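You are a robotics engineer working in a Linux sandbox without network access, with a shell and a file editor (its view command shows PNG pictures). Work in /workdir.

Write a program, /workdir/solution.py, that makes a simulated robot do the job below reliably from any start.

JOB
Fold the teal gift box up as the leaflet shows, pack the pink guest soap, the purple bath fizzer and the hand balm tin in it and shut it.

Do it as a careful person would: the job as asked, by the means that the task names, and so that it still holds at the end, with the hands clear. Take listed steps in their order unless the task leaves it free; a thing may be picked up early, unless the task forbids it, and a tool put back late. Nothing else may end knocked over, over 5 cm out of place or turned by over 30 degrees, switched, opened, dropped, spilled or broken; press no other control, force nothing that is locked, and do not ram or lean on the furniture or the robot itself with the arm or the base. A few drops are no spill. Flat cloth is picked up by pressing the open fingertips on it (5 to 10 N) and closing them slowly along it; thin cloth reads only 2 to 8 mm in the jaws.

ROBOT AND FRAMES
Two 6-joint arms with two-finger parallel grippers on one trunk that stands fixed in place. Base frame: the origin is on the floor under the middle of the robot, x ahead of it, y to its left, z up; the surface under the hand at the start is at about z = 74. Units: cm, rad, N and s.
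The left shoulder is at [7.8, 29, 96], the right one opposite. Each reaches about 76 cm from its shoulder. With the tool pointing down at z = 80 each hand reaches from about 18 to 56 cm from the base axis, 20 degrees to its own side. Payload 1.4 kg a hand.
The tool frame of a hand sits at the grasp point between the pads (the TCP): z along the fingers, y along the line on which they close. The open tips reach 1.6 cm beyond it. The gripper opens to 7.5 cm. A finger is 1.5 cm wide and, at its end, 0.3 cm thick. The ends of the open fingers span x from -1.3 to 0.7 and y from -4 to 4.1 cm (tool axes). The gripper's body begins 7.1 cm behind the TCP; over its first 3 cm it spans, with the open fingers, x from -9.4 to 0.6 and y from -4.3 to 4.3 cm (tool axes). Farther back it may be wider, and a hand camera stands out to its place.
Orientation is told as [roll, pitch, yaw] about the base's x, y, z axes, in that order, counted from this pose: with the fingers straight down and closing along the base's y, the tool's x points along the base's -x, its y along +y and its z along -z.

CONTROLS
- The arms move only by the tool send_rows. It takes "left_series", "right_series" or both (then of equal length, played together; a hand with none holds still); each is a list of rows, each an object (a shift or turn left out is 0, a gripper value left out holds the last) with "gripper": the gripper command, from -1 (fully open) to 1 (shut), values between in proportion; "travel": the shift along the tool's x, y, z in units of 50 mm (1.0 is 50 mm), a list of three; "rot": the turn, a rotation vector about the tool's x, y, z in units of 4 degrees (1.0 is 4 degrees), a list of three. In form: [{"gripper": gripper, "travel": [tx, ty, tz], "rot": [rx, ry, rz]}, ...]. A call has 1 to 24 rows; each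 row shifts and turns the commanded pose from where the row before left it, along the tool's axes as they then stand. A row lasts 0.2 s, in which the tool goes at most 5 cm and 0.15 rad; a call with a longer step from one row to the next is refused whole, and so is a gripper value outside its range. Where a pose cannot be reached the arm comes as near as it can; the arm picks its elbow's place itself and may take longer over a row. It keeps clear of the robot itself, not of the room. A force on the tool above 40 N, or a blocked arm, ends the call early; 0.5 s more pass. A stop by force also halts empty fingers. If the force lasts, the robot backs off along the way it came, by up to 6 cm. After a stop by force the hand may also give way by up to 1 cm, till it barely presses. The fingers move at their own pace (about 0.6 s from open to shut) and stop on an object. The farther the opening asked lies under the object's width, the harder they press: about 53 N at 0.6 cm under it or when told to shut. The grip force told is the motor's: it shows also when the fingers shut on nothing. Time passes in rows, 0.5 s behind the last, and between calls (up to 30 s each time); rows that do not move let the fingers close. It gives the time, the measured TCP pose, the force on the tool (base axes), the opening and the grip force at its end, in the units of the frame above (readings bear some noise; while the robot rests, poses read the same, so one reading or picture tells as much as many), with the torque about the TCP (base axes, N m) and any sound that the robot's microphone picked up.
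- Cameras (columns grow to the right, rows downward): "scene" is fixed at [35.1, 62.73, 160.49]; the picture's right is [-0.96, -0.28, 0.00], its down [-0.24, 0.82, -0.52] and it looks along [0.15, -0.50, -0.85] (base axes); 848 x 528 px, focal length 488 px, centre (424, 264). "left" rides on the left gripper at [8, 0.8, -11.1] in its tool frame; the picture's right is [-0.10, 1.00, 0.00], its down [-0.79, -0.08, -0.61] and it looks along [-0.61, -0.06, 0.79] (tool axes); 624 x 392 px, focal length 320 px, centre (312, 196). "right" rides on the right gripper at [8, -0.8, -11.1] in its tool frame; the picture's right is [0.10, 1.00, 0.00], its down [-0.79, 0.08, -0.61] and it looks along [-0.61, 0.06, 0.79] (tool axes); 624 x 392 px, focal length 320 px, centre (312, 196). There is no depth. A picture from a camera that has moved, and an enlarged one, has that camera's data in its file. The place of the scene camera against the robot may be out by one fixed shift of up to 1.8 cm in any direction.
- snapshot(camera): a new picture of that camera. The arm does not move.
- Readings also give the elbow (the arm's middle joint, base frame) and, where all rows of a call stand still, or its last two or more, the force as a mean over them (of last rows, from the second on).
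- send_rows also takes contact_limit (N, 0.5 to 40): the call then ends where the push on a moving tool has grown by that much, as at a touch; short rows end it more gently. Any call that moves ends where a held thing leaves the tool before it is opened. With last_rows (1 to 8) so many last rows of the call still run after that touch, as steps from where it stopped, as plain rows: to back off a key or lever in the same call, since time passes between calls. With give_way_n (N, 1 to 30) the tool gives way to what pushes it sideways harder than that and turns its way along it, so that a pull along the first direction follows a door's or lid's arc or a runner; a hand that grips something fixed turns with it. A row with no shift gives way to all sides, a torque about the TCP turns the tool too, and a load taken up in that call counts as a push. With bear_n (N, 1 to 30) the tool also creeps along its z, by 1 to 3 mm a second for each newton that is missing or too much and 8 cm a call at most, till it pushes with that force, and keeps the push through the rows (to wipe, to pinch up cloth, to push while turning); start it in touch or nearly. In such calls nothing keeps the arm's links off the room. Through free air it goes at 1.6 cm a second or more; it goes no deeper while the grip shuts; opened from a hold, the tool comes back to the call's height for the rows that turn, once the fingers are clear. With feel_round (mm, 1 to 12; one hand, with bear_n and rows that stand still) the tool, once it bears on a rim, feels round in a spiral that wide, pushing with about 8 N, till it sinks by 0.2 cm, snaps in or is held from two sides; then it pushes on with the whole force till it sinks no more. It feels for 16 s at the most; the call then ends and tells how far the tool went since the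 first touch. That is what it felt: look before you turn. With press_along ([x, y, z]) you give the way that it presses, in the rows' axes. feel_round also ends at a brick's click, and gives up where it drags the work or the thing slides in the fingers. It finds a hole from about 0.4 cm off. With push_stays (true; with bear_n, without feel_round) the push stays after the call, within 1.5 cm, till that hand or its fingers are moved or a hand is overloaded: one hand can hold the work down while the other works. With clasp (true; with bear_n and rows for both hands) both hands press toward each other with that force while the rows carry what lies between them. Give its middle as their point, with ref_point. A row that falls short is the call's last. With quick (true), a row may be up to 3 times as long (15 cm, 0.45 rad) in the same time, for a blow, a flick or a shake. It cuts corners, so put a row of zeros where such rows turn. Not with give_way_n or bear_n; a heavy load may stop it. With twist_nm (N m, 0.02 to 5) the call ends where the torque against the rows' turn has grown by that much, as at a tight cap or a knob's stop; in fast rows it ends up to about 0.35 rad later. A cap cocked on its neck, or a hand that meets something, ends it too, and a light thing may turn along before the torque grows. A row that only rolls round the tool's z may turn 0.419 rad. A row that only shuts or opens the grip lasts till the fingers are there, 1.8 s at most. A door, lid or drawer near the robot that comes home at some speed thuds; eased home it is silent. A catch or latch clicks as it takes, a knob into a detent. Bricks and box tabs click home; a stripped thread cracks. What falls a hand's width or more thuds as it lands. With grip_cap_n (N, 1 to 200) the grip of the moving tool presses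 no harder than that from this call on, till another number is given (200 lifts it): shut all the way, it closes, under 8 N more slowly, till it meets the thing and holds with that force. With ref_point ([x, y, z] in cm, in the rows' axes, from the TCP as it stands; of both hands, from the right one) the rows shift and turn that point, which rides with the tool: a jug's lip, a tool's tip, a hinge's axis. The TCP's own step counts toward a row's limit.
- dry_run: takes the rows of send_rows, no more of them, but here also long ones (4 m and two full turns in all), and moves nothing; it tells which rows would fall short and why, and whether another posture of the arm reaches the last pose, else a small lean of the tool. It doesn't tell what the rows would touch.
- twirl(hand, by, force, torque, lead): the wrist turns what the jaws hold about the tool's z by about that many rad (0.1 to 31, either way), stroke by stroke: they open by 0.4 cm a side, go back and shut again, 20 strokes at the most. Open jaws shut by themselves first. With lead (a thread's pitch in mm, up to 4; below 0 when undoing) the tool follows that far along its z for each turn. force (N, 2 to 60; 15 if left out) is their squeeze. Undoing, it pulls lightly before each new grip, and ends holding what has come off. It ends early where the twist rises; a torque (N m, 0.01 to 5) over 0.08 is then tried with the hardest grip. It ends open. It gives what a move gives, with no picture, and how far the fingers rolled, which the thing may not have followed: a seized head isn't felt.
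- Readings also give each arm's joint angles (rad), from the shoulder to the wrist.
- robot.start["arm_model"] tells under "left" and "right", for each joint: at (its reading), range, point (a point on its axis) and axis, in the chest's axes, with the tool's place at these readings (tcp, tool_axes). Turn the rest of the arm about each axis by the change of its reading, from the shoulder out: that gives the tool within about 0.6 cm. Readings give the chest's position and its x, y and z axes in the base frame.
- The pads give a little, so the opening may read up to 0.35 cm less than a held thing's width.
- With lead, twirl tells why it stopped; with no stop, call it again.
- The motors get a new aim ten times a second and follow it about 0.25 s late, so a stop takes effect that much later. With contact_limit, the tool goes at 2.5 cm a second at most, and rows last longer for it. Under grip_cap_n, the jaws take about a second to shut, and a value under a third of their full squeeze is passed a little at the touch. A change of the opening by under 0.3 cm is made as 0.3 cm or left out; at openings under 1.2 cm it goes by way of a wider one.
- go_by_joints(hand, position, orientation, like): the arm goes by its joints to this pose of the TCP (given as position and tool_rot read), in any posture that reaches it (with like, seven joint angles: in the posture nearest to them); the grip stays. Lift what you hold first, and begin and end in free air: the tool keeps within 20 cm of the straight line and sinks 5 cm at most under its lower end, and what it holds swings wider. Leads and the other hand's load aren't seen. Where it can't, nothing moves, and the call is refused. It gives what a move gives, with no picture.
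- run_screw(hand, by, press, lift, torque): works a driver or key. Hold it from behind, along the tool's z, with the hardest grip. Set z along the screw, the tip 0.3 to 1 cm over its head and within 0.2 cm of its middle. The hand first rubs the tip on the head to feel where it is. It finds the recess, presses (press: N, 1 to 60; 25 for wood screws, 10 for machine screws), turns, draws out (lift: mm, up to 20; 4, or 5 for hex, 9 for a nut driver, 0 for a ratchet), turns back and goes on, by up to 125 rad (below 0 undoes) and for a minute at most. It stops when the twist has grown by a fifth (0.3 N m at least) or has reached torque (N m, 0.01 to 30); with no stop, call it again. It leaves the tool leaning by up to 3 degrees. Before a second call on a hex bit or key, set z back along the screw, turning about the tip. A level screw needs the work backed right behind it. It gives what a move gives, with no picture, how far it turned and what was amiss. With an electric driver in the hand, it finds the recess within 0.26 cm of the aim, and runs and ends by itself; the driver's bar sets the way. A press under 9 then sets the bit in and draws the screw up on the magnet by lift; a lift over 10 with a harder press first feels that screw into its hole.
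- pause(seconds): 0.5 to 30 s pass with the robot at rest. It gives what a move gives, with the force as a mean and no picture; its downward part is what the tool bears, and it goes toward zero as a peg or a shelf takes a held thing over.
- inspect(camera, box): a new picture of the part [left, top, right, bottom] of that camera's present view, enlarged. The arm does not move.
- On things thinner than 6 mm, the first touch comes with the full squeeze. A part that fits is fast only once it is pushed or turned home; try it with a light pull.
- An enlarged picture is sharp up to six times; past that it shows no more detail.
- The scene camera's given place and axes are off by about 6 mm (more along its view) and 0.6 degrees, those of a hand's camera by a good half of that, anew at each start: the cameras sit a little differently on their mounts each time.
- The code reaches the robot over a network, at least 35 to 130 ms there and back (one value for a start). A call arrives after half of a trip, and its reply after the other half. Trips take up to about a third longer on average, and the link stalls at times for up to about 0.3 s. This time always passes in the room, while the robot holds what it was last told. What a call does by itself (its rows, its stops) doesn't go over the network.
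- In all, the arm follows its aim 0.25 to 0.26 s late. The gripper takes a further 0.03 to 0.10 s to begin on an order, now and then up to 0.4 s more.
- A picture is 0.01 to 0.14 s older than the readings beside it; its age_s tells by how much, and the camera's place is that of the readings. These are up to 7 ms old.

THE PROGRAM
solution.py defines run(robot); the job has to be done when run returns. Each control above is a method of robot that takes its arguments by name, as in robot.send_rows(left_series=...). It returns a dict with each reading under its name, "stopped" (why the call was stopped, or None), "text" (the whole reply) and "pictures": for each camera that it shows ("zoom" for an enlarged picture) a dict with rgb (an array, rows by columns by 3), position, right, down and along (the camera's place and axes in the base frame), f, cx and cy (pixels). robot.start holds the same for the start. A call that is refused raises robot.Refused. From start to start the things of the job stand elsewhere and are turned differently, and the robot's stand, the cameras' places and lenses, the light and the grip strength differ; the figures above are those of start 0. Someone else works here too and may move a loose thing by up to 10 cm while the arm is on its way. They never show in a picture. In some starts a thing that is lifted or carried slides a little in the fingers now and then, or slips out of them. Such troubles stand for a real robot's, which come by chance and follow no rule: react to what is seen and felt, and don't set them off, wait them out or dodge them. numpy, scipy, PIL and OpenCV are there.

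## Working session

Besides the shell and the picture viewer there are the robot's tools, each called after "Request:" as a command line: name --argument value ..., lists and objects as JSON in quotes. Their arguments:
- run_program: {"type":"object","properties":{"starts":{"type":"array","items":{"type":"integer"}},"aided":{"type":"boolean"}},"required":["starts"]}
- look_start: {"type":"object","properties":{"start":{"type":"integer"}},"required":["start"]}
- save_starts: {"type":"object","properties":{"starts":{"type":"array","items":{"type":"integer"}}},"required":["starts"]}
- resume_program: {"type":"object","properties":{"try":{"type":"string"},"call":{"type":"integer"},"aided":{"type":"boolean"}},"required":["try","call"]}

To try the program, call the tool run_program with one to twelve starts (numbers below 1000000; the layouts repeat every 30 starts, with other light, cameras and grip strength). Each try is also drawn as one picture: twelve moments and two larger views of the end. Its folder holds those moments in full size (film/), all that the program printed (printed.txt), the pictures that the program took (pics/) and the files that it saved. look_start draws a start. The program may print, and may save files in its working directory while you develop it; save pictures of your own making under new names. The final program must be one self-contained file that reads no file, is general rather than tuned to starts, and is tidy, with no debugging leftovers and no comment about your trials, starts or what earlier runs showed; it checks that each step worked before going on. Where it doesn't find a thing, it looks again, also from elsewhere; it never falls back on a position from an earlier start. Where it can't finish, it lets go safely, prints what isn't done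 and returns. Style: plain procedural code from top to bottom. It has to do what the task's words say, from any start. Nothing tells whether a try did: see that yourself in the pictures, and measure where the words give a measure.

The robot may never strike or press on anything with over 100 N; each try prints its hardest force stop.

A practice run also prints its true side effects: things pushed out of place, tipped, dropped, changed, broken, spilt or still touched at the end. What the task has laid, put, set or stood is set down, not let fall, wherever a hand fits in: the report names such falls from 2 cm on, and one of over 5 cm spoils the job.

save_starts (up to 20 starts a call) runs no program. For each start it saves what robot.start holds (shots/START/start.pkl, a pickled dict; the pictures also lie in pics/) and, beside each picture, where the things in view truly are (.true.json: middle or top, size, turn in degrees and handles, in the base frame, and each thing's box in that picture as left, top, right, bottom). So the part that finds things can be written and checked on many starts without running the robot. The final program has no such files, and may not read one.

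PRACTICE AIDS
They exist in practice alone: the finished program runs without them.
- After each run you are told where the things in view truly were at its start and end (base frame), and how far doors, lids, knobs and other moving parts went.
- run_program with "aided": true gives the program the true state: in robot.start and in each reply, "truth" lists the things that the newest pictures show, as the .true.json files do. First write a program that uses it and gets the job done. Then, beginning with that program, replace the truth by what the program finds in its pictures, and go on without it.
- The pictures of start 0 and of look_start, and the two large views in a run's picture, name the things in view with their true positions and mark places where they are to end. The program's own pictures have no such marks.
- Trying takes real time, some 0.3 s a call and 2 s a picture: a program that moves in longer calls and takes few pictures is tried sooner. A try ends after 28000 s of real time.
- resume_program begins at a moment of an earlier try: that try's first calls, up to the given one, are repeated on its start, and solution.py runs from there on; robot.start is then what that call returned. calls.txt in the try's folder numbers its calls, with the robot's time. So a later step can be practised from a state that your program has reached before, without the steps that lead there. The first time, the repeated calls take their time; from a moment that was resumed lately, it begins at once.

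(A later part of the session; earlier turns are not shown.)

```bash
cd /workdir && ls src && wc -l src/* && ls runs/118_start444 runs/118_start444/pics | head -120; grep -n "^def " src/*.py
```

```text
a_core.py
b_model.py
c_vis.py
c_vis_old.txt
d_move.py
e_cal.py
f_look.py
g_table.py
h_things.py
i_fold.py
j_main.py
  180 src/a_core.py
   93 src/b_model.py
  164 src/c_vis.py
   82 src/c_vis_old.txt
  206 src/d_move.py
  133 src/e_cal.py
  115 src/f_look.py
  172 src/g_table.py
  260 src/h_things.py
  432 src/i_fold.py
  105 src/j_main.py
 1942 total
runs/118_start444:
calls.txt
film
film.png
pics
printed.txt
solution.py

runs/118_start444/pics:
000_left.json
000_left.png
000_right.json
000_right.png
000_scene.json
000_scene.png
001_scene.json
001_scene.png
005_left.json
005_left.png
007_left.json
007_left.png
010_left.json
010_left.png
012_left.json
012_left.png
015_left.json
015_left.png
017_left.json
017_left.png
020_left.json
020_left.png
024_right.json
024_right.png
026_right.json
026_right.png
029_right.json
029_right.png
031_right.json
031_right.png
034_right.json
034_right.png
036_right.json
036_right.png
039_right.json
039_right.png
041_right.json
041_right.png
044_right.json
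044_right.png
046_right.json
046_right.png
049_right.json
049_right.png
051_right.json
051_right.png
058_right.json
058_right.png
060_right.json
060_right.png
071_right.json
071_right.png
073_right.json
073_right.png
084_right.json
084_right.png
086_right.json
086_right.png
096_right.json
096_right.png
099_left.json
099_left.png
100_right.json
100_right.png
108_left.json
108_left.png
109_right.json
109_right.png
115_left.json
115_left.png
116_right.json
116_right.png
122_left.json
122_left.png
123_right.json
123_right.png
137_left.json
137_left.png
138_right.json
138_right.png
151_left.json
151_left.png
152_right.json
152_right.png
172_left.json
172_left.png
173_right.json
173_right.png
183_left.json
183_left.png
184_right.json
184_right.png
205_left.json
205_left.png
206_right.json
206_right.png
220_left.json
220_left.png
221_right.json
221_right.png
234_left.json
234_left.png
235_right.json
235_right.png
244_left.json
244_left.png
245_right.json
245_right.png
258_left.json
258_left.png
259_right.json
src/a_core.py:26:def unit(v):
src/a_core.py:31:def cross(a, b):
src/a_core.py:35:def turn(vec):
src/a_core.py:40:def turn_vec(rot):
src/a_core.py:44:def pose(rot=None, at=(0, 0, 0)):
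src/a_core.py:52:def inv(T):
src/a_core.py:56:def apply(T, points):
src/a_core.py:60:def about(point, vec):
src/a_core.py:66:def nudge(x):
src/a_core.py:71:def flat_pose(x, y, yaw_deg):
src/a_core.py:75:def bearing(v):
src/a_core.py:79:def yaw_of(T):
src/a_core.py:83:def wrap(deg):
src/a_core.py:87:def blend(A, B, t):
src/a_core.py:92:def heading(deg):
src/a_core.py:96:def swing(rot, lean, toward):
src/a_core.py:101:def aim(face, lean=0.0, toward=0.0):
src/a_core.py:107:def low_corner(rot, aside=0.0):
src/a_core.py:112:def backed(T, distance):
src/a_core.py:116:def raised(T, height):
src/a_core.py:120:def tool_at(point, rot, on_tool=TIP):
src/a_core.py:127:def other(hand):
src/a_core.py:131:def make_arm(start, hand):
src/a_core.py:142:def forward(arm, q):
src/a_core.py:153:def solve_joints(arm, goal, q, limits=None):
src/a_core.py:174:def read_pose(reply, hand):
src/a_core.py:179:def read_joints(reply, hand):
src/b_model.py:9:def mirrored(outline):
src/b_model.py:13:def both_halves(half):
src/b_model.py:17:def make_panels():
src/b_model.py:50:def hinge(name, angle):
src/b_model.py:54:def panel_poses(folds):
src/b_model.py:64:def panel_corners(poses):
src/b_model.py:68:def inside(points, outline):
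src/b_model.py:76:def make_rim(spacing=0.6):
src/c_vis.py:10:def camera_pose(picture):
src/c_vis.py:15:def pixels(picture, points):
src/c_vis.py:21:def in_view(picture, points, margin=3):
src/c_vis.py:27:def sample(image, places):
src/c_vis.py:33:def log_colours(picture):
src/c_vis.py:37:def tealness(picture):
src/c_vis.py:42:def from_above(picture, camera, image, height=0.0):
src/c_vis.py:48:def colour_cast(picture, camera):
src/c_vis.py:55:def wood_colour(pictures, box):
src/c_vis.py:67:def colour_masks(picture, wood):
src/c_vis.py:81:def find_blank(picture, camera):
src/c_vis.py:98:def covered(poses, eye, points, short_of=None):
src/c_vis.py:116:def fit_flat(picture, view, reaches=(24, 12, 6, 3, 3)):
src/c_vis.py:151:def find_apexes(pictures, mount):
src/d_move.py:11:def connect(robot):
src/d_move.py:23:def motor_torque(rig, hand):
src/d_move.py:28:def joints(rig, hand):
src/d_move.py:33:def actual(rig, hand):
src/d_move.py:38:def levers(arm, q, tip):
src/d_move.py:44:def felt(rig, hand):
src/d_move.py:50:def aimed(rig, hand):
src/d_move.py:54:def limits(rig, hand):
src/d_move.py:61:def command_for(rig, hand, q, push):
src/d_move.py:67:def rows_between(A, B, step=4.9, twist=0.145):
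src/d_move.py:72:def send(rig, commands, **options):
src/d_move.py:101:def glide(rig, paths, step=2.5, **options):
src/d_move.py:121:def best_joints(rig, hand, T, q=None):
src/d_move.py:134:def reaches(rig, hand, T):
src/d_move.py:139:def plain(T, width=None):
src/d_move.py:143:def transit(rig, goals):
src/d_move.py:157:def make_room(rig, hand, y):
src/d_move.py:164:def grip(rig, hand, width, **options):
src/d_move.py:171:def let_go(rig, hand, width=3.0):
src/d_move.py:176:def retreat(rig, hand, distance):
src/d_move.py:181:def stay(rig):
src/d_move.py:195:def stand_clear(rig):
src/e_cal.py:10:def within_reach(rig, hand, T):
src/e_cal.py:20:def lookout(rig, hand, x, y):
src/e_cal.py:24:def take(rig, hand):
src/e_cal.py:31:def least_squares(residuals, x, rounds=3):
src/e_cal.py:39:def view_error(rig, sight, offsets, box):
src/e_cal.py:46:def calibrate(rig, sights, box, apexes):
src/e_cal.py:66:def sight_flat(rig, hand, box, rough):
src/e_cal.py:85:def spot_blank(rig, attempt):
src/e_cal.py:102:def survey(rig, box):
src/f_look.py:5:def climb(score, x, steps, halvings):
src/f_look.py:22:def silhouette(picture, polygons):
src/f_look.py:31:def card_evidence(rig, picture):
src/f_look.py:38:def box_score(pictures, box, folds):
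src/f_look.py:53:def fit_box(pictures, box, folds, names, cost):
src/f_look.py:71:def agreement(pictures, box, folds):
src/f_look.py:79:def look(rig, expected):
src/f_look.py:97:def carry_out(rig, what, work, goal, place=None):
src/g_table.py:9:def on_grid(image, points):
src/g_table.py:15:def strongest_line(steps, angles, low, high):
src/g_table.py:25:def map_table(rig, pictures):
src/g_table.py:53:def on_table(rig, points):
src/g_table.py:58:def edge_at(rig, y):
src/g_table.py:62:def fits(rig, hand, T):
src/g_table.py:70:def plan_stroke(rig, points, leans):
src/g_table.py:86:def stroke(rig, hand, rot, points, press, drag):
src/g_table.py:99:def make_pushes():
src/g_table.py:120:def misplacement(boxes, goal):
src/g_table.py:127:def rank_pushes(rig, goal):
src/g_table.py:156:def push_once(rig, goal):
src/g_table.py:167:def push_blank(rig, goal):
src/h_things.py:5:def ring(radius):
src/h_things.py:9:def solid(outline, heights):
src/h_things.py:20:def find_thing(rig, picture, name, share=0.25):
src/h_things.py:44:def has_moved(rig, name, T):
src/h_things.py:48:def look_from(rig, hand, x, y):
src/h_things.py:57:def find_things(rig, names):
src/h_things.py:74:def gap_to_things(rig, name, points):
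src/h_things.py:85:def fingers_fit(rig, name, T, width):
src/h_things.py:94:def grasps(rig, name, leans):
src/h_things.py:107:def plan_carry(rig, name, places, leans):
src/h_things.py:122:def draw_nearer(rig, name):
src/h_things.py:140:def close_view(rig, at, plan):
src/h_things.py:151:def approach(rig, name, make_plan):
src/h_things.py:168:def lay_flat(rig, T):
src/h_things.py:175:def carry(rig, name, A, B, height):
src/h_things.py:198:def move_thing(rig, name, arrived, places, leans, height):
src/h_things.py:225:def free_spots(rig, name):
src/h_things.py:234:def clear_table(rig):
src/h_things.py:244:def in_box(rig, T):
src/h_things.py:248:def slots(rig, name):
src/h_things.py:256:def pack(rig):
src/i_fold.py:5:def way(rig, hand, point, rot, push=NO_PUSH, width=None, tip=None):
src/i_fold.py:10:def tip_now(rig, hand):
src/i_fold.py:14:def spoke(out, angle):
src/i_fold.py:20:def leaning_out(rig, hand, point, rot, tip):
src/i_fold.py:29:def hold_down(rig, hand, at, rot, force):
src/i_fold.py:42:def arc(rig, hand, centre, out, radius, rot, angles, forces):
src/i_fold.py:51:def catch_edge(rig, hand, edge, out, rot, width, push):
src/i_fold.py:73:def raise_panel(rig, hand, name, crease, length, rot, width, push, radius):
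src/i_fold.py:97:def tip_angle(rig, hand, centre, out):
src/i_fold.py:103:def push_over(rig, hand, centre, out, radius, rot, goal):
src/i_fold.py:116:def pinch_pose(folds, name, point, into, camera):
src/i_fold.py:124:def pinch(rig, hand, T, force):
src/i_fold.py:132:def pinch_side(rig, hand, side, v, lean):
src/i_fold.py:140:def drag_once(rig, goal):
src/i_fold.py:153:def drag_box(rig, goal):
src/i_fold.py:162:def break_crease(rig, name, holder, at, rot, side):
src/i_fold.py:174:def tip_blank(rig, side):
src/i_fold.py:190:def fold_side(rig, side):
src/i_fold.py:207:def fold_ear(rig, side, end):
src/i_fold.py:226:def raise_front(rig):
src/i_fold.py:255:def straddle_front(rig):
src/i_fold.py:267:def roll_front(rig):
src/i_fold.py:287:def press_top(rig, v, force):
src/i_fold.py:296:def fold_front(rig):
src/i_fold.py:320:def fold_back(rig):
src/i_fold.py:334:def fold_lid_panel(rig, name):
src/i_fold.py:347:def set_tray_down(rig):
src/i_fold.py:355:def lid_angle(rig):
src/i_fold.py:360:def on_lid(rig, radius, angle, force, outward=0.0):
src/i_fold.py:365:def raise_lid(rig):
src/i_fold.py:394:def tuck_flap(rig):
src/i_fold.py:419:def shut_lid(rig):
src/j_main.py:5:def station(rig, name):
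src/j_main.py:19:def at_station(rig, name):
src/j_main.py:23:def get_bearings(rig):
src/j_main.py:40:def fold_sides(rig):
src/j_main.py:53:def fold_ears(rig):
src/j_main.py:59:def fold_front_wall(rig):
src/j_main.py:67:def fold_lid(rig):
src/j_main.py:87:def shut(rig):
src/j_main.py:93:def run(robot):
```

View /workdir/runs/118_start444/film.png

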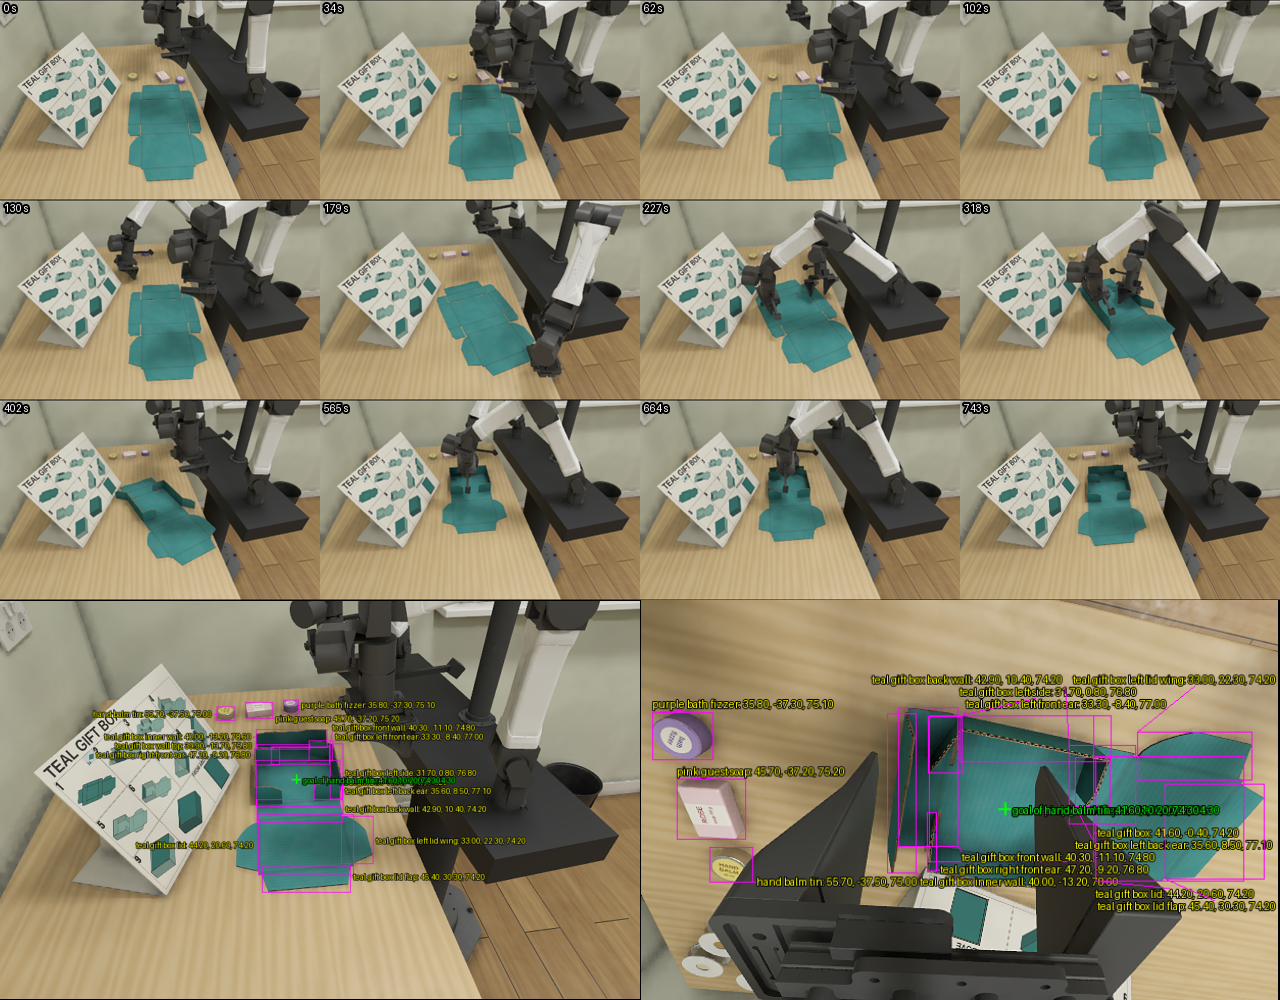

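```bash
cd /workdir && sed -n 1,160p src/i_fold.py
```

```text
# ---------------------------------------------------------------- handling the card

def way(rig, hand, point, rot, push=NO_PUSH, width=None, tip=None):
    """A waypoint from the fingertip's place, the tool's axes and the force in the box frame."""
    return rig["box"] @ tool_at(point, rot, rig["tip"][hand] if tip is None else tip), rig["box"][:3, :3] @ push, width


def tip_now(rig, hand):
    return apply(inv(rig["box"]) @ actual(rig, hand), rig["tip"][hand])


def spoke(out, angle):
    """Direction of a panel that has turned up from the direction `out`, and the direction in which it turns on."""
    c, s = heading(angle)[:2]
    return out * c + UP * s, UP * c - out * s


def leaning_out(rig, hand, point, rot, tip):
    """The tool's axes in the box frame, leant away from the shoulder as far as it takes to reach the point."""
    away = bearing(apply(rig["box"], point)[:2] - SHOULDER[hand]) - yaw_of(rig["box"])
    for lean in range(0, 28, 3):
        if reaches(rig, hand, rig["box"] @ tool_at(point, swing(rot, lean, away), tip)):
            return swing(rot, lean, away)
    return rot


def hold_down(rig, hand, at, rot, force):
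    """Presses a point of the blank onto the table with the shut fingertips."""
    point = np.array([*at, 0.3])
    name = next(name for name, panel in PANELS.items() if inside(point[None, :2], panel["outline"]))
    rig["tip"][hand] = low_corner(rot)
    rot = leaning_out(rig, hand, point, rot, rig["tip"][hand])
    transit(rig, {hand: way(rig, hand, apply(panel_poses(rig["folds"])[name], point) + 1.5 * UP, rot, width=0),
                  other(hand): lookout(rig, other(hand), 28, HOME[other(hand)][1] - 14 * SIDE[hand])})
    glide(rig, {hand: [way(rig, hand, point + 0.4 * UP, rot), way(rig, hand, point, rot), way(rig, hand, point, rot, -force * UP)]}, 0.8)
    if abs(tip_now(rig, hand)[2] - 0.3) > 1.2:
        raise RuntimeError("the card isn't held down")


def arc(rig, hand, centre, out, radius, rot, angles, forces):
    """Waypoints on which a fingertip pushes a panel round its crease."""
    path = []
    for t in np.linspace(0, 1, int(abs(angles[1] - angles[0]) / 12) + 2)[1:]:
        along, onward = spoke(out, np.interp(t, (0, 1), angles))
        path.append(way(rig, hand, centre + along * radius - onward * THICK / 2, rot, onward * np.interp(t, (0, 1), forces)))
    return path


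def catch_edge(rig, hand, edge, out, rot, width, push):
    """Sets the inside of one open finger against an edge of the card. Gives the fingertip's place."""
    rig["tip"][hand] = low_corner(rot, width / 2 * np.sign(rot[:, 1] @ out))
    flat = edge[2] < 1.4
    start = edge + 1.8 * out - (edge[2] + 0.17 if flat else 0.9) * UP
    transit(rig, {hand: way(rig, hand, start + 1.8 * UP, rot, width=width)})
    if not flat:
        glide(rig, {hand: [way(rig, hand, start, rot), way(rig, hand, start - 1.8 * out, rot)]}, 1)
        return tip_now(rig, hand)
    glide(rig, {hand: [way(rig, hand, start, rot), way(rig, hand, start, rot, -3 * UP)]}, 0.46)
    down = tip_now(rig, hand)
    past = np.r_[(edge - 1.2 * out)[:2], down[2]]
    weight = -2.5 * UP * (on_table(rig, apply(rig["box"], edge)) > 0)
    glide(rig, {hand: [way(rig, hand, down, rot, weight - 2 * out), way(rig, hand, past, rot, weight - 2.5 * out)]}, 0.8)
    for share, force in ((0.6, 3), (0.4, 3), (0, 2.8), (-0.4, 2.5), (-0.8, 2.5), (0.6, push)):
        if force == push or (down - tip_now(rig, hand)) @ out < 1.1:          # a tip that sticks to the table is eased
            glide(rig, {hand: [way(rig, hand, (*tip_now(rig, hand)[:2], down[2]), rot, share * weight - force * out)]}, 0.8)
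    if abs((tip_now(rig, hand) - edge) @ out) > 1.2:
        raise RuntimeError("the finger missed the card's edge")
    return tip_now(rig, hand)


def raise_panel(rig, hand, name, crease, length, rot, width, push, radius):
    """Takes a panel by its free edge and turns it up. Gives a point of its crease, its direction when flat, and the tool's axes."""
    out, begin = cross(PANELS[name]["axis"], UP) * -1, max(rig["folds"][name], 0)
    centre = np.array([*crease, THICK / 2])
    side = np.sign(rot[:, 1] @ out)
    rot = leaning_out(rig, hand, centre + (length + 1.8) * out, rot, low_corner(rot, width / 2 * side))
    if begin < 20:
        centre, begin = catch_edge(rig, hand, centre + length * out, out, rot, width, push) - length * out, 0
    else:
        catch_edge(rig, hand, centre + length * spoke(out, min(begin, 80))[0], out, rot, width, push)
    path = []
    for angle in (5, 10, 15, 20, 20, 30, 35, 35, 50, 60, 70, 80):
        along, onward = spoke(out, angle)
        late = np.clip((angle - 35) / 45, 0, 1)
        opening = width + late * (2.5 - width)
        force = onward * push / 5 * min(0.3 + angle / 4, 4.5 - late) - along * push * np.clip((60 - angle) / 40, 0, 1)
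        tip = low_corner(rot, opening / 2 * side)
        if angle >= min(begin, 80):
            path.append(way(rig, hand, centre + along * (length + late * (radius - length)), rot, force, opening, tip))
    glide(rig, {hand: path}, 0.6)
    rig["tip"][hand] = tip
    return np.r_[centre[:2], 0.2], out, rot


def tip_angle(rig, hand, centre, out):
    """How far the fingertip has come round a crease."""
    offset = tip_now(rig, hand) - centre
    return 90 - bearing((offset[2], offset @ out))


def push_over(rig, hand, centre, out, radius, rot, goal):
    """Pushes a raised panel on round its crease in short steps, each from where the fingertip has got to."""
    angle, push = tip_angle(rig, hand, centre, out), 0
    for _ in range(16):
        before, angle = angle, tip_angle(rig, hand, centre, out)
        force = felt(rig, hand) @ rig["box"][:3, :3] @ spoke(out, angle)[1]
        if angle > goal - 5 or force > 9:
            return
        along, onward = spoke(out, min(angle + 65 / radius, goal + 3))
        push = 2.5 if angle > before + 30 else max(force, 2.5, (push + 1) * (angle < before + 4))
        glide(rig, {hand: [way(rig, hand, centre + radius * along, rot, push * onward)]}, 1.5)


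def pinch_pose(folds, name, point, into, camera):
    """Tool pose in the box frame that has a panel between its fingers. `point`, the fingers' direction
    `into` and the side that the camera is on are given on the flat blank."""
    z = heading(into)
    x = cross(UP, z) * np.sign(cross(UP, z)[:2] @ camera)
    return panel_poses(folds)[name] @ pose(np.stack([x, cross(z, x), z], axis=1), (*point, THICK / 2))


def pinch(rig, hand, T, force):
    rig["tip"][hand] = TIP
    transit(rig, {hand: plain(backed(T, 4), 4.5)})
    glide(rig, {hand: [plain(T)]}, 1.5)
    if not 0.1 < grip(rig, hand, 0, grip_cap_n=force) < 0.7:
        raise RuntimeError("the card isn't in the fingers")


def pinch_side(rig, hand, side, v, lean):
    """Takes a side wall. Gives the tool's pose in the box frame."""
    name = "side" + "+-"[side < 0]
    held = pinch_pose({**rig["folds"], name: 89}, name, (14.4 * side, v), 90 + side * (90 + lean * SIDE[hand]), (0, SIDE[hand]))
    pinch(rig, hand, rig["box"] @ held, 25)
    return held


def drag_once(rig, goal):
    y = (rig["box"][1, 3], goal[1, 3])
    hand = "left" if sum(y) > 0 else "right"
    make_room(rig, hand, min(y) if hand == "left" else max(y))
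    held = pinch_side(rig, hand, -1, 2, 34 if rig["folds"]["back"] > 8 else 20)
    try:
        glide(rig, {hand: [plain(blend(rig["box"], goal, t) @ held) for t in np.linspace(0, 1, 5)]}, 1.2)
    finally:
        now = actual(rig, hand) @ inv(held)
        rig["box"] = flat_pose(*now[:2, 3], yaw_of(now))
    let_go(rig, hand)


def drag_box(rig, goal):
    """Draws the box by its near side wall till it is at its place."""
    for _ in range(4):
        if misplacement(rig["box"], goal) < 0.8:
            return
        carry_out(rig, "moving the box", lambda: drag_once(rig, goal), {})
    raise RuntimeError("the box didn't come to its place")
```

```bash
cd /workdir && sed -n 160,432p src/i_fold.py
```

```text
def break_crease(rig, name, holder, at, rot, side):
    """Holds a panel down and tips the rest of the box up, so that the panel's edge stays a little off the table."""
    hand = other(holder)
    hold_down(rig, holder, at, rot, 16)
    held = pinch_side(rig, hand, side, *((2, 46) if name == "flap" else (5, 40)))
    angles = np.r_[np.linspace(0, 37, 5), 37, 37, np.linspace(37, 0, 5)]
    glide(rig, {hand: [(rig["box"] @ hinge(name, -a) @ held, 0.8 * UP * (k < 7), None) for k, a in enumerate(angles)]})
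    let_go(rig, hand)


# ---------------------------------------------------------------- the leaflet's steps

def tip_blank(rig, side):
    """Holds one side wall down and lifts the blank's other edge, which starts that wall's crease."""
    hand = "left" if side < 0 else "right"
    out, face = heading(90 + 90 * side), 180 + 90 * side
    hold_down(rig, other(hand), (11.5 * side, 1.5 - side / 2), aim(face + 180, 20, face), 12)
    edge, rot = np.array([-14.9 * side, 1.5 - 3.5 * side, THICK / 2]), swing(aim(face, 30, face + 180), 8, 90 - 90 * side)
    rot = leaning_out(rig, hand, edge + 1.8 * out, rot, low_corner(rot, 3.75 * np.sign(rot[:, 1] @ out)))
    centre = catch_edge(rig, hand, edge, out, rot, 7.5, 4.5) - 24.55 * out
    path = []
    for angle, lift in ((1, 0.5), (5, 0.8), (15, 1.2), (30, 1.2), (30, 1.2), (30, 1.2), (15, 0.6), (4, 0)):
        along, onward = spoke(out, angle)
        path.append(way(rig, hand, centre + 24.55 * along, rot, lift * onward - 4.5 * along))
    glide(rig, {hand: path}, 1.1)
    glide(rig, {hand: [way(rig, hand, tip_now(rig, hand) + 1.5 * out, rot)]}, 1)


def fold_side(rig, side):
    """Turns a side wall up and presses it far over, so that it springs back to upright."""
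    if side < 0:
        hand, rot, width = "right", swing(aim(270, 30, 90), 15, 0), 4
        hold_down(rig, "left", (3, 2), swing(aim(90, 35, 270), 20, 180), 20)
    else:
        hand, rot, width = "left", swing(aim(90, 25, 270), 10, 180), 7
        hold_down(rig, "right", (-2, 1), swing(aim(270, 20, 90), 30, 0), 20)
    centre, out, rot = raise_panel(rig, hand, "side" + "+-"[side < 0], (9.65 * side, 3 * side), 5.25, rot, width, 5, 4.1)
    push_over(rig, hand, centre, out, 4.2, rot, 130)
    for force, rows in ((12, 1), (17, 1), (21, 1), (25, 1), (25, 5)):
        along, onward = spoke(out, min(tip_angle(rig, hand, centre, out) + 5, 163))
        glide(rig, {hand: [way(rig, hand, centre + 4.3 * along, rot, force * unit(onward - 0.3 * UP))] * rows}, 0.8)
    glide(rig, {hand: arc(rig, hand, centre, out, 4.3, rot, (150, 140), (3, 3))
                + arc(rig, hand, centre, out, 4.3, rot, (140, 75), (2, 0))}, 1)


def fold_ear(rig, side, end):
    """Twists an ear far inward and holds it there a moment, so that it springs back to square."""
    hand, wall = "left" if end > 0 else "right", "side" + "+-"[side < 0]
    name = ("back" if end > 0 else "front") + " ear" + wall[-1]

    def held(angle, wall_angle=88):
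        point, into = ((14.85, 12.1 * end), 180 + 6 * end) if side > 0 else ((-14.4, 10.9 * end), 0)
        return rig["box"] @ pinch_pose({wall: wall_angle, name: angle}, name, point, into, (0, end * side))

    hold_down(rig, other(hand), (3, -16.7 * end), aim(180 + 90 * end, 35, 180 - 90 * end), 12)
    now = held(rig["folds"][name], rig["folds"][wall])
    for begin in rig["folds"][name] + np.arange(0, 80, 4):
        if best_joints(rig, hand, backed(pose(held(begin)[:3, :3], now[:3, 3]), 2))[1] < 0.3:
            break
    pinch(rig, hand, pose(held(begin)[:3, :3], now[:3, 3]), 20)
    glide(rig, {hand: [plain(held(a)) for a in np.r_[np.arange(begin, 160, 14), [162] * 8, np.linspace(160, 90, 6)]]}, 1.5)
    let_go(rig, hand, 2.5)


def raise_front(rig):
    """Pushes the inner wall up and over, which takes the front wall and its top along. The right hand stays on it, open."""
    hand, begin, lowest = "right", rig["folds"]["front"], 0

    def on_inner(front, v, gap, moment=0):
        T = panel_poses({**rig["folds"], "front": front})["inner"]
        point, rot = apply(T, (1.5 - front / 23, v, -gap)), swing(aim(180, np.interp(front, (15, 50), (35, 25)), 90), 8, 0)
        lever = max(3, (PANELS["front"]["crease"] - point) @ T[:3, 1])
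        return way(rig, hand, (*point[:2], max(point[2], lowest)), rot, T[:3, 2] * moment / lever + T[:3, 1] * moment / 14, 0)

    rig["tip"][hand] = TIP
    outside = -21.2 if begin < 25 else -18.5
    start = on_inner(begin, outside, 3)[0]
    transit(rig, {hand: plain(raised(start, 2), 0)})
    glide(rig, {hand: [plain(start), (start, -2 * UP, None)]}, 0.46)
    lowest = min(tip_now(rig, hand)[2] + 0.4, 1)          # just clear of the table, where the tip has touched it
    glide(rig, {hand: [on_inner(begin, outside, 3), on_inner(begin, -17.4, 1.5)]
                + [on_inner(a, np.interp(a, (50, 84), (-17.4, -16.2)), 0, 22) for a in np.linspace(min(begin + 8, 80), 84, 8)]}, 1)
    top, up, rot = np.array([-2, -8.15, 5.43]), tip_now(rig, hand), aim(180, 14, 0)
    radius, begin = np.linalg.norm((up - top)[1:]), bearing((top[1] - up[1], up[2] - top[2])) % 360
    push = 3 * spoke(heading(270), begin)[1]
    glide(rig, {hand: [way(rig, hand, up, rot, push), way(rig, hand, up, rot, push, 7.5, low_corner(rot, 3.8))]}, 0.6)
    rig["tip"][hand] = low_corner(rot, 4)
    radius = np.clip(radius, 2, 4)
    push_over(rig, hand, top, heading(270), radius, rot, 140)
    begin = min(tip_angle(rig, hand, top, heading(270)), 165)
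    glide(rig, {hand: arc(rig, hand, top, heading(270), radius, rot, (begin, 175), (22 / radius, 34 / radius))}, 1)


def straddle_front(rig):
    """Raises a front wall that has sprung back with its top bent: one finger behind it, the other over the inner wall."""
    hand, tilted, level = "right", swing(aim(180, 20, 90), 8, 0), aim(180, 14, 0)
    path = [way(rig, hand, (-2.4, v, z), rot, np.array([0, push, -press]), width, low_corner(rot, -width / 2))
            for v, z, rot, push, press, width in ((-13.5, 6, tilted, 0, 0, 7.5), (-13, 3, tilted, 0, 0, 7.5), (-11, 3, tilted, 0, 0, 7.5),
                                                  (-8.3, 4.4, tilted, 5.5, 0, 7.5), (-8.3, 4.4, tilted, 5.5, 0, 3.7),
                                                  (-8.3, 4.4, level, 5.5, 3, 3.7), (-8.3, 3.4, level, 1.5, 6, 3.7))]
    rig["tip"][hand] = low_corner(tilted, -3.75)
    transit(rig, {hand: path[0]})
    glide(rig, {hand: path[1:]}, 0.7)


def roll_front(rig):
    """Raises the front wall, rolls its top over the ears and pinches the inner wall against it."""
    hand, rot = "right", aim(180, 14, 0)
    curled = rig["folds"]["front"] > 25 and rig["folds"]["top"] + rig["folds"]["inner"] > 85
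    hold_down(rig, "left", (2, 2), aim(90, 40, 270), 22)
    (straddle_front if curled else raise_front)(rig)
    retreat(rig, "left", 12)
    for angle, force in ((5, 11), (30, 12), (50, 12), (65, 10), (72, 5), (72, 0))[2 * curled:]:
        v, z = (3.5 + angle / 90) * heading(-angle)[:2] + (-7.3, 5.5)
        width = v + 8.3 + np.interp(angle, (0, 72), (1, 0))
        rig["tip"][hand] = low_corner(rot, width / 2)
        try:
            glide(rig, {hand: [way(rig, hand, (-2.4, v, z), rot, -force * UP, width)]}, 0.5, grip_cap_n=55)
        except RuntimeError:                  # the card gives way between the jaws
            stay(rig)
    down = tip_now(rig, hand)
    rig["tip"][hand] = low_corner(rot)
    glide(rig, {hand: [way(rig, hand, (down[0], -7.8, down[2]), rot, width=0)] * 3})


def press_top(rig, v, force):
    """Presses on the top of the double wall, with the fingertips set askew so that one of them meets it."""
    hand, rot = "right", aim(240, 5, 0)
    rig["tip"][hand] = TIP
    transit(rig, {hand: way(rig, hand, (0, v, 7), rot, width=2), "left": lookout(rig, "left", 26, 28)})
    glide(rig, {hand: [way(rig, hand, (0, v, 5.6), rot, -share * force * UP) for share in (0, 1, 1, 1, 1)]}, 0.8)
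    glide(rig, {hand: [way(rig, hand, (0, v, 5.6), rot), way(rig, hand, (0, v, 9), rot)]}, 1.5)


def fold_front(rig):
    """Makes the double wall and, holding it lightly, pushes down on it till the inner wall's tabs click."""
    hand, rot = "right", aim(180, 14, 0)
    if rig["folds"]["front"] < 78:
        rig["clicks"] = 0
        roll_front(rig)
    else:
        rig["tip"][hand] = low_corner(rot)
        transit(rig, {hand: way(rig, hand, (0, -7.8, 7), rot, width=5)})
        glide(rig, {hand: [way(rig, hand, (0, -7.8, 2), rot)]}, 1.2)
    if not 0.7 < grip(rig, hand, 0, grip_cap_n=55) < 1.3:
        raise RuntimeError("the inner wall didn't come down")
    at = tip_now(rig, hand)[:2]
    for force, squeeze in ((6, 7), (12, 7), (16, 7), (20, 7), (24, 7), (28, 7), (28, 5)):
        glide(rig, {hand: [way(rig, hand, (*at, tip_now(rig, hand)[2]), rot, -force * UP)] * 3}, 0.8, grip_cap_n=squeeze)
        if rig["clicks"] >= 2:
            break
    glide(rig, {hand: [plain(actual(rig, hand))]})
    let_go(rig, hand)
    press_top(rig, at[1], np.clip(force + 4, 25, 28))
    if rig["clicks"] < 2:
        raise RuntimeError("the tabs didn't click")


def fold_back(rig):
    """Holds the lid down and tips the tray up against the back wall; the tray then stays hanging."""
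    hand, rot, path = "right", aim(180, 30, 90), []
    hold_down(rig, "left", (0, 16), aim(90, 35, 270), 20)
    rig["tip"][hand] = TIP
    for angle, lift, push, radius in [(0, 0, 0, 19), (0, 0, 0, 16.9), (0, 0.5, 5, 16.9), (0, 0.5, 5, 16.9)] + [
            (a, 1.7, 5, 16.9) for a in (5, 15, 30, 45, 60, 75, 92, 92, 92)] + [(70, 0.5, 3, 16.9), (50, 0, 2, 16.9), (48, 0, 0, 19)]:
        along, onward = spoke(heading(270), angle + 11.6)
        path.append(way(rig, hand, PANELS["back"]["crease"] + radius * along, rot, lift * onward - push * along, 0))
    transit(rig, {hand: path[0]})
    glide(rig, {hand: path[1:]}, 1.3)
    retreat(rig, hand, 5)


def fold_lid_panel(rig, name):
    """Bends a wing or the flap of the lid. The flap keeps some spring, which later holds the lid shut."""
    hand, side = "left", -PANELS[name]["axis"][1]
    crease, rot = (((9.2 * side, 24.2), swing(aim(90, 36, 270), 12 if side > 0 else -7, 180)) if side else
                   ((3, 28.8), swing(aim(180, 25, 270), 8, 0)))
    hold_down(rig, "right", (2 if side < 0 else -1, 19), aim(180, 32, 90), 22)
    centre, out, rot = raise_panel(rig, hand, name, crease, 4.4, rot, 7, 5.5 if side else 6.5, 3.1)
    push_over(rig, hand, centre, out, 3.3, rot, 152 if side else 125)
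    if side:
        glide(rig, {hand: [way(rig, hand, centre - 3 * out + 0.4 * UP, rot, -force * UP) for force in [4] + [10] * 16 + [3]]}, 1)
    glide(rig, {hand: arc(rig, hand, centre, out, 3.2, rot, (165, 82) if side else (125, 55), (2, 0))}, 1)


def set_tray_down(rig):
    """Rocks the hanging tray back onto its floor, which lifts the lid."""
    hand = "right"
    held = pinch_side(rig, hand, -1, 2, 35)
    glide(rig, {hand: [plain(rig["box"] @ hinge("back", a) @ held) for a in np.linspace(0, rig["folds"]["back"], 5)]}, 2)
    let_go(rig, hand)


def lid_angle(rig):
    """How far the lid leans over the tray, from where the left fingertips are on it."""
    return tip_angle(rig, "left", LID_CREASE, heading(90)) - 86.5


def on_lid(rig, radius, angle, force, outward=0.0):
    along, onward = spoke(heading(90), 90 + angle)
    return way(rig, "left", LID_CREASE + radius * along - 0.45 * onward, aim(180, 45, 270), force * onward + outward * along)


def raise_lid(rig):
    """The left hand brings the lid over, while the right stops the tray: one finger on the table, one at the front wall."""
    left, brace, back = aim(180, 45, 270), aim(180, 55, 90), heading(90)
    upper, stop = TIP + (0, 2.3 * np.sign(brace[2, 1]), 0), np.array([0, -10.6, 0])
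    rig["tip"] = {"left": TIP, "right": upper * (1, -1, 1)}
    begin, bend = rig["folds"]["back"], rig["folds"]["lid"]

    def behind(angle, gap, moment):
        T = panel_poses({"back": angle, "lid": bend})["lid"]
        point = apply(T, (0, np.interp(angle + bend, (55, 88, 100), (26.4, 20.2, 15.5)), -gap))
        return way(rig, "left", point, left, T[:3, 2] * moment / max(4.5, (point - PANELS["back"]["crease"]) @ T[:3, 1]), 0)

    start = behind(begin, min(4, begin / 7), 0)
    transit(rig, {"left": plain(pose(None, 6 * rig["box"][:3, 1] + UP) @ start[0], 0),
                  "right": way(rig, "right", stop + (0, -2, 2), brace, width=4)})
    glide(rig, {"left": [start], "right": [way(rig, "right", stop + 0.6 * UP, brace), way(rig, "right", stop, brace),
                                           way(rig, "right", stop, brace, back - 12 * UP)]}, 1.3)
    glide(rig, {"left": [behind(angle, 0, 24) for angle in np.linspace(begin, 88, 12)]}, 1.5)
    if bend > 25:
        glide(rig, {"left": [on_lid(rig, 6.2, 58, 2, 2)]}, 1)
    push_over(rig, "left", LID_CREASE, back, 6.2, left, 148)
    for force in (2, 1, 0):               # a lid that has sunk too far is let up again
        if lid_angle(rig) > 65:
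            glide(rig, {"left": [on_lid(rig, 6.2, 58, force)]}, 0.8)
    front, before = apply(inv(rig["box"]) @ actual(rig, "right"), upper)[1], tip_now(rig, "left")[1]
    glide(rig, {"right": [way(rig, "right", stop, brace)] + [way(rig, "right", stop + (0, -2, 2), brace)] * 4}, 1.5)
    rig["box"] = rig["box"] @ pose(None, np.clip(front + 8.3 + tip_now(rig, "left")[1] - before, -2.5, 1) * back)


def tuck_flap(rig):
    """The right hand bends the flap in behind the front wall by its edge, while the left presses the lid down."""
    right, back = aim(180, 25, 90), heading(90)
    raise_lid(rig)
    begin = np.clip(lid_angle(rig), 57, 68)
    radius = np.clip(np.linalg.norm((tip_now(rig, "left") - LID_CREASE)[1:]), 5, 6.5)

    def on_flap(angle, bend, force, below):
        edge = LID_CREASE + 15.3 * spoke(back, 90 + angle)[0] + 4.45 * spoke(back, 90 + angle + bend)[0]
        return way(rig, "right", edge - 0.45 * back - below * UP, right, force * back)

    rig["tip"]["right"] = TIP
    glide(rig, {"right": [way(rig, "right", (0, -14, 6), aim(180, 45, 90), width=0), on_flap(begin, 20, 0, 3.5)]}, 1.5)
    glide(rig, {"right": [on_flap(begin, 53, 0, 1), on_flap(min(begin, 66), 72, 2.5, 1)]}, 0.8)
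    for angle, bend, force, below in ((min(begin, 63), 95, 4.5, 1), (63, 112, 5, 1), (67, 110, 5, 1), (72, 108, 5, 0.9),
                                      (76, 106, 5, 0), (80, 104, 4.5, -0.7), (82, 102, 4, -1)):
        glide(rig, {"right": [on_flap(angle, bend, force, below)],
                    "left": [on_lid(rig, radius, angle, 4.3 + 0.35 * (angle - 62), 0.3 * force)]}, 0.8)
    for force in (14, 17, 20):            # the flap's edge may cling to the finger
        if lid_angle(rig) < 76:
            glide(rig, {"left": [on_lid(rig, radius, 82, force)]}, 0.8)
    glide(rig, {"right": [way(rig, "right", (0, -8, 8), right), way(rig, "right", (0, -12, 9), right)]}, 1.5)
    glide(rig, {"left": [on_lid(rig, radius, angle, 14) for angle in (85, 90, 90)]}, 0.8)


def shut_lid(rig):
    """With the flap tucked in, the right hand presses the lid home near its front edge and feels how low it gets."""
    rot, spot = aim(180, 25, 90), np.array([0, -4.3, 5.2])
    if rig["folds"]["lid"] < 80:
        tuck_flap(rig)
    rig["tip"]["right"] = TIP
    transit(rig, {"right": way(rig, "right", spot + 5 * UP, rot, width=0)})
    glide(rig, {"right": [way(rig, "right", spot, rot, -force * UP) for force in (0, 12, 12)]}, 0.8)
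    height = tip_now(rig, "right")[2]
    for hand in ("right", "left"):
        if actual(rig, hand)[2, 3] < TABLE + 12:
            retreat(rig, hand, 12)
    if height > spot[2] + 1:
        raise RuntimeError("it didn't go home")
```

```bash
cd /workdir && cat src/j_main.py; sed -n 50,115p src/f_look.py; ls runs/118_start444/pics | grep png | tail -32 | tr '\n' ' '; sed -n 1,3p runs/118_start444/calls.txt | cut -c1-300
```

```text
# ---------------------------------------------------------------- the job

def station(rig, name):
    """Where the box has to lie for a step, so that both hands reach their parts of it and it stays on the table."""
    if name == "sides":
        return flat_pose(max(41.5, edge_at(rig, 15) + 9), 10, 18)
    x = max(39.5, edge_at(rig, 0) + 8, min(edge_at(rig, 20) + 9.5, 43.5))
    if name == "front":
        return flat_pose(x, -7, np.interp(x - edge_at(rig, 16), (10, 15), (-19, -8)))
    if name == "far wing":
        return flat_pose(x, -7, max(yaw_of(station(rig, "front")), 3 * (x - 39.5) - 17))
    if name == "lid":
        return flat_pose(x + 0.5, -8, min(6 + 2 * (x - 39.5), 15))
    return flat_pose(max(41.5, edge_at(rig, -8) + 11), -6, 3)


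def at_station(rig, name):
    return lambda: drag_box(rig, station(rig, name))


def get_bearings(rig):
    for attempt in range(3):
        try:
            pictures = survey(rig, spot_blank(rig, attempt))
            for x, y in ((40, -30), (26, -24)):
                transit(rig, {"right": lookout(rig, "right", x, y)})
                pictures.append(take(rig, "right"))
            map_table(rig, pictures)
            return
        except RuntimeError as error:
            print(f"Trouble with finding the blank: {error}.")
            stand_clear(rig)
            for hand in HANDS:
                rig["dq"][hand] = rig["mount"][hand] = np.zeros(6)
    raise RuntimeError("the blank wasn't found")


def fold_sides(rig):
    look(rig, {})
    x = max(42, edge_at(rig, 2) + 17.5)
    overhang = x > 48.5                   # the far edge would be out of reach, so the near one is to jut over the table's
    push_blank(rig, station(rig, "sides") if overhang else flat_pose(x, 10, np.interp(x, (42, 47), (18, 24))))
    for side in (1,) if overhang else (-1, 1):
        carry_out(rig, "starting a side's crease", lambda: tip_blank(rig, side), {})
    for side, s in ((-1, "-"), (1, "+")):
        carry_out(rig, "a side wall", lambda: fold_side(rig, side),
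                  {"side" + s: (76, 88, 110), "front ear" + s: (-90, -39, 90), "back ear" + s: (-90, -39, 90)},
                  at_station(rig, "sides") if side > 0 else None)


def fold_ears(rig):
    for side, end, place in ((1, 1, "sides"), (-1, -1, "sides"), (1, -1, "front"), (-1, 1, "front")):
        name = ("back" if end > 0 else "front") + " ear" + "+-"[side < 0]
        carry_out(rig, "an ear", lambda: fold_ear(rig, side, end), {name: (70, 86, 110)}, at_station(rig, place))


def fold_front_wall(rig):
    place = at_station(rig, "front")
    carry_out(rig, "starting the front crease", lambda: break_crease(rig, "front", "right", (1, -11.3), aim(270, 42, 90), -1), {}, place)
    rig["folds"]["front"] = 7
    carry_out(rig, "the front wall", lambda: fold_front(rig), {"front": (78, 90, 102), "top": (0, 88, 180), "inner": (0, 92, 180)}, place)
    rig["folds"].update(dict.fromkeys(("front", "top", "inner", "side+", "side-", "front ear+", "front ear-"), 90))


def fold_lid(rig):
    for name, at, rot, side in (("wing+", (11.2, 24), swing(aim(90, 30, 270), 10, 180), -1),
                                ("flap", (0, 30.7), aim(90, 34, 270), -1),
                                ("wing-", (-11.2, 24), swing(aim(90, 25, 270), 10, 0), 1)):
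        place = at_station(rig, "far wing" if name == "wing+" else "front")
        carry_out(rig, "starting a crease of the lid", lambda: break_crease(rig, name, "left", at, rot, side), {}, place)
        rig["folds"][name] = 8
    carry_out(rig, "the back wall", lambda: fold_back(rig), {"back": (18, 29, 50)}, place)
    carry_out(rig, "a wing", lambda: fold_lid_panel(rig, "wing-"), {"wing-": (88, 96, 130)}, place)
    place = at_station(rig, "lid")
    carry_out(rig, "a wing", lambda: fold_lid_panel(rig, "wing+"), {"wing+": (88, 96, 130)}, place)
    carry_out(rig, "the flap", lambda: fold_lid_panel(rig, "flap"), {"flap": (48, 67, 100)}, place)
    for _ in range(3):
        drag_box(rig, station(rig, "end"))
        if not rig["folds"]["hanging"]:
            return
        carry_out(rig, "setting the tray down", lambda: set_tray_down(rig), {})
    raise RuntimeError("the tray doesn't stay on the table")


def shut(rig):
    rig["folds"].update({"back ear+": 88, "back ear-": 88})
    carry_out(rig, "the lid", lambda: shut_lid(rig), {"back": (80, 89, 100), "lid": (85, 92, 180), "flap": (0, 86, 180)},
              at_station(rig, "end"))


def run(robot):
    rig = connect(robot)
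    stages = [("finding the blank", get_bearings), ("making room", clear_table), ("the side walls", fold_sides),
              ("the ears", fold_ears), ("the front wall", fold_front_wall), ("the lid's creases", fold_lid),
              ("packing", pack), ("shutting the box", shut)]
    for done, (_, stage) in enumerate(stages):
        try:
            stage(rig)
        except (RuntimeError, robot.Refused) as error:
            stand_clear(rig)
            print(f"Stopped, since {error}. Not done: {', '.join(name for name, _ in stages[done:])}.")
            return
    print("The box is folded, packed and shut.")
    return score


def fit_box(pictures, box, folds, names, cost):
    """Fits the box's place and the named creases' angles, at a cost for each degree of change.
    Gives the score, the place and all angles."""
    def state(x):
        return box @ pose(None, (*x[:2], 0)) @ about(MIDDLE, UP * np.radians(x[2])), {**folds, **dict(zip(names, x[3:]))}

    def score(x):
        return box_score(pictures, *state(x)) - cost * np.abs(x - first)[3:].sum() - 100 * np.maximum(lowest - x[3:], 0).sum()

    first = np.r_[0, 0, 0, [folds[name] for name in names]]
    lowest = np.array([-60 if "ear" in name else 0 for name in names])
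    x, _ = climb(score, first, np.r_[2, 2, 6, np.zeros(len(names))], 4)
    for k, low in enumerate(lowest, 3):
        x = max([x] + [np.r_[x[:k], angle, x[k + 1:]] for angle in range(low, 130, 6)], key=score)
    x, best = climb(score, x, np.r_[0.4, 0.4, 1.2, np.full(len(names), 8)], 4)
    return best, *state(x)


def agreement(pictures, box, folds):
    """The share of the card, as seen or as modelled, on which the two agree."""
    polygons = [apply(box, corners) for corners in panel_corners(panel_poses(folds))]
    votes = np.array([picture["votes"] for picture in pictures])
    model = np.array([silhouette(picture, polygons) for picture in pictures]) > 0
    return (model & (votes > 0)).sum() / ((votes > 0).sum() + (model & (votes < 0)).sum() + 1)


def look(rig, expected):
    """Finds the box's place and the angles of the creases in `expected`, which may as well be unchanged."""
    guesses = [rig["folds"] | expected] + [rig["folds"]] * bool(expected)
    guesses = [folds | {"hanging": rocked} for folds in guesses for rocked in (False, True) if 8 < folds["back"] < 50 or not rocked]
    names = [name for name in CREASES if name in expected or name == "back" and rig["folds"][name] > 8]
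    for attempt, (ahead, left) in enumerate(((0, 0), (8, 12), (8, -14))):
        transit(rig, {hand: lookout(rig, hand, x + ahead, y + left) for hand, (x, y) in HOME.items()})
        pictures = [card_evidence(rig, take(rig, hand)) for hand in HANDS]
        _, box, folds = max((fit_box(pictures, rig["box"], guess, names, 0.3) for guess in guesses), key=lambda fit: fit[0])
        if agreement(pictures, box, folds) < 0.8:
            turned = [box @ about(MIDDLE, UP * np.radians(angle)) for angle in (0, -40, 40)]
            _, box, folds = max((fit_box(pictures, B, folds, CREASES, 12) for B in turned), key=lambda fit: fit[0])
        if agreement(pictures, box, folds) >= 0.8 - 0.05 * attempt:
            rig["box"], rig["folds"] = box, folds
            return
    raise RuntimeError("the box can't be made out")


def carry_out(rig, what, work, goal, place=None):
    """Does a step and looks at the result, a few times if need be. The goal gives for some
    creases the least, the usual and the greatest angle; `place` first puts the box where it is needed."""
    for _ in range(4):
        if place:
            place()
        try:
            work()
            trouble = None
        except RuntimeError as error:
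            trouble = error
            stand_clear(rig)
        look(rig, {name: usual for name, (_, usual, _) in goal.items()})
        wrong = [f"{name} at {rig['folds'][name]:.0f} degrees" for name, (low, _, high) in goal.items()
                 if not low <= rig["folds"][name] <= high]
        if not trouble and not wrong:
            return
        print(f"Trouble with {what}: {trouble or ', '.join(wrong)}.")
    raise RuntimeError(f"{what} didn't work")
172_left.png 173_right.png 183_left.png 184_right.png 205_left.png 206_right.png 220_left.png 221_right.png 234_left.png 235_right.png 244_left.png 245_right.png 258_left.png 259_right.png 271_left.png 272_right.png 283_left.png 284_right.png 323_left.png 324_right.png 333_left.png 334_right.png 341_left.png 342_right.png 351_left.png 352_right.png 378_left.png 379_right.png 388_left.png 389_right.png 416_left.png 417_right.png 1 0.0 s snapshot
2 3.2 s send_rows
3 5.4 s send_rows
```

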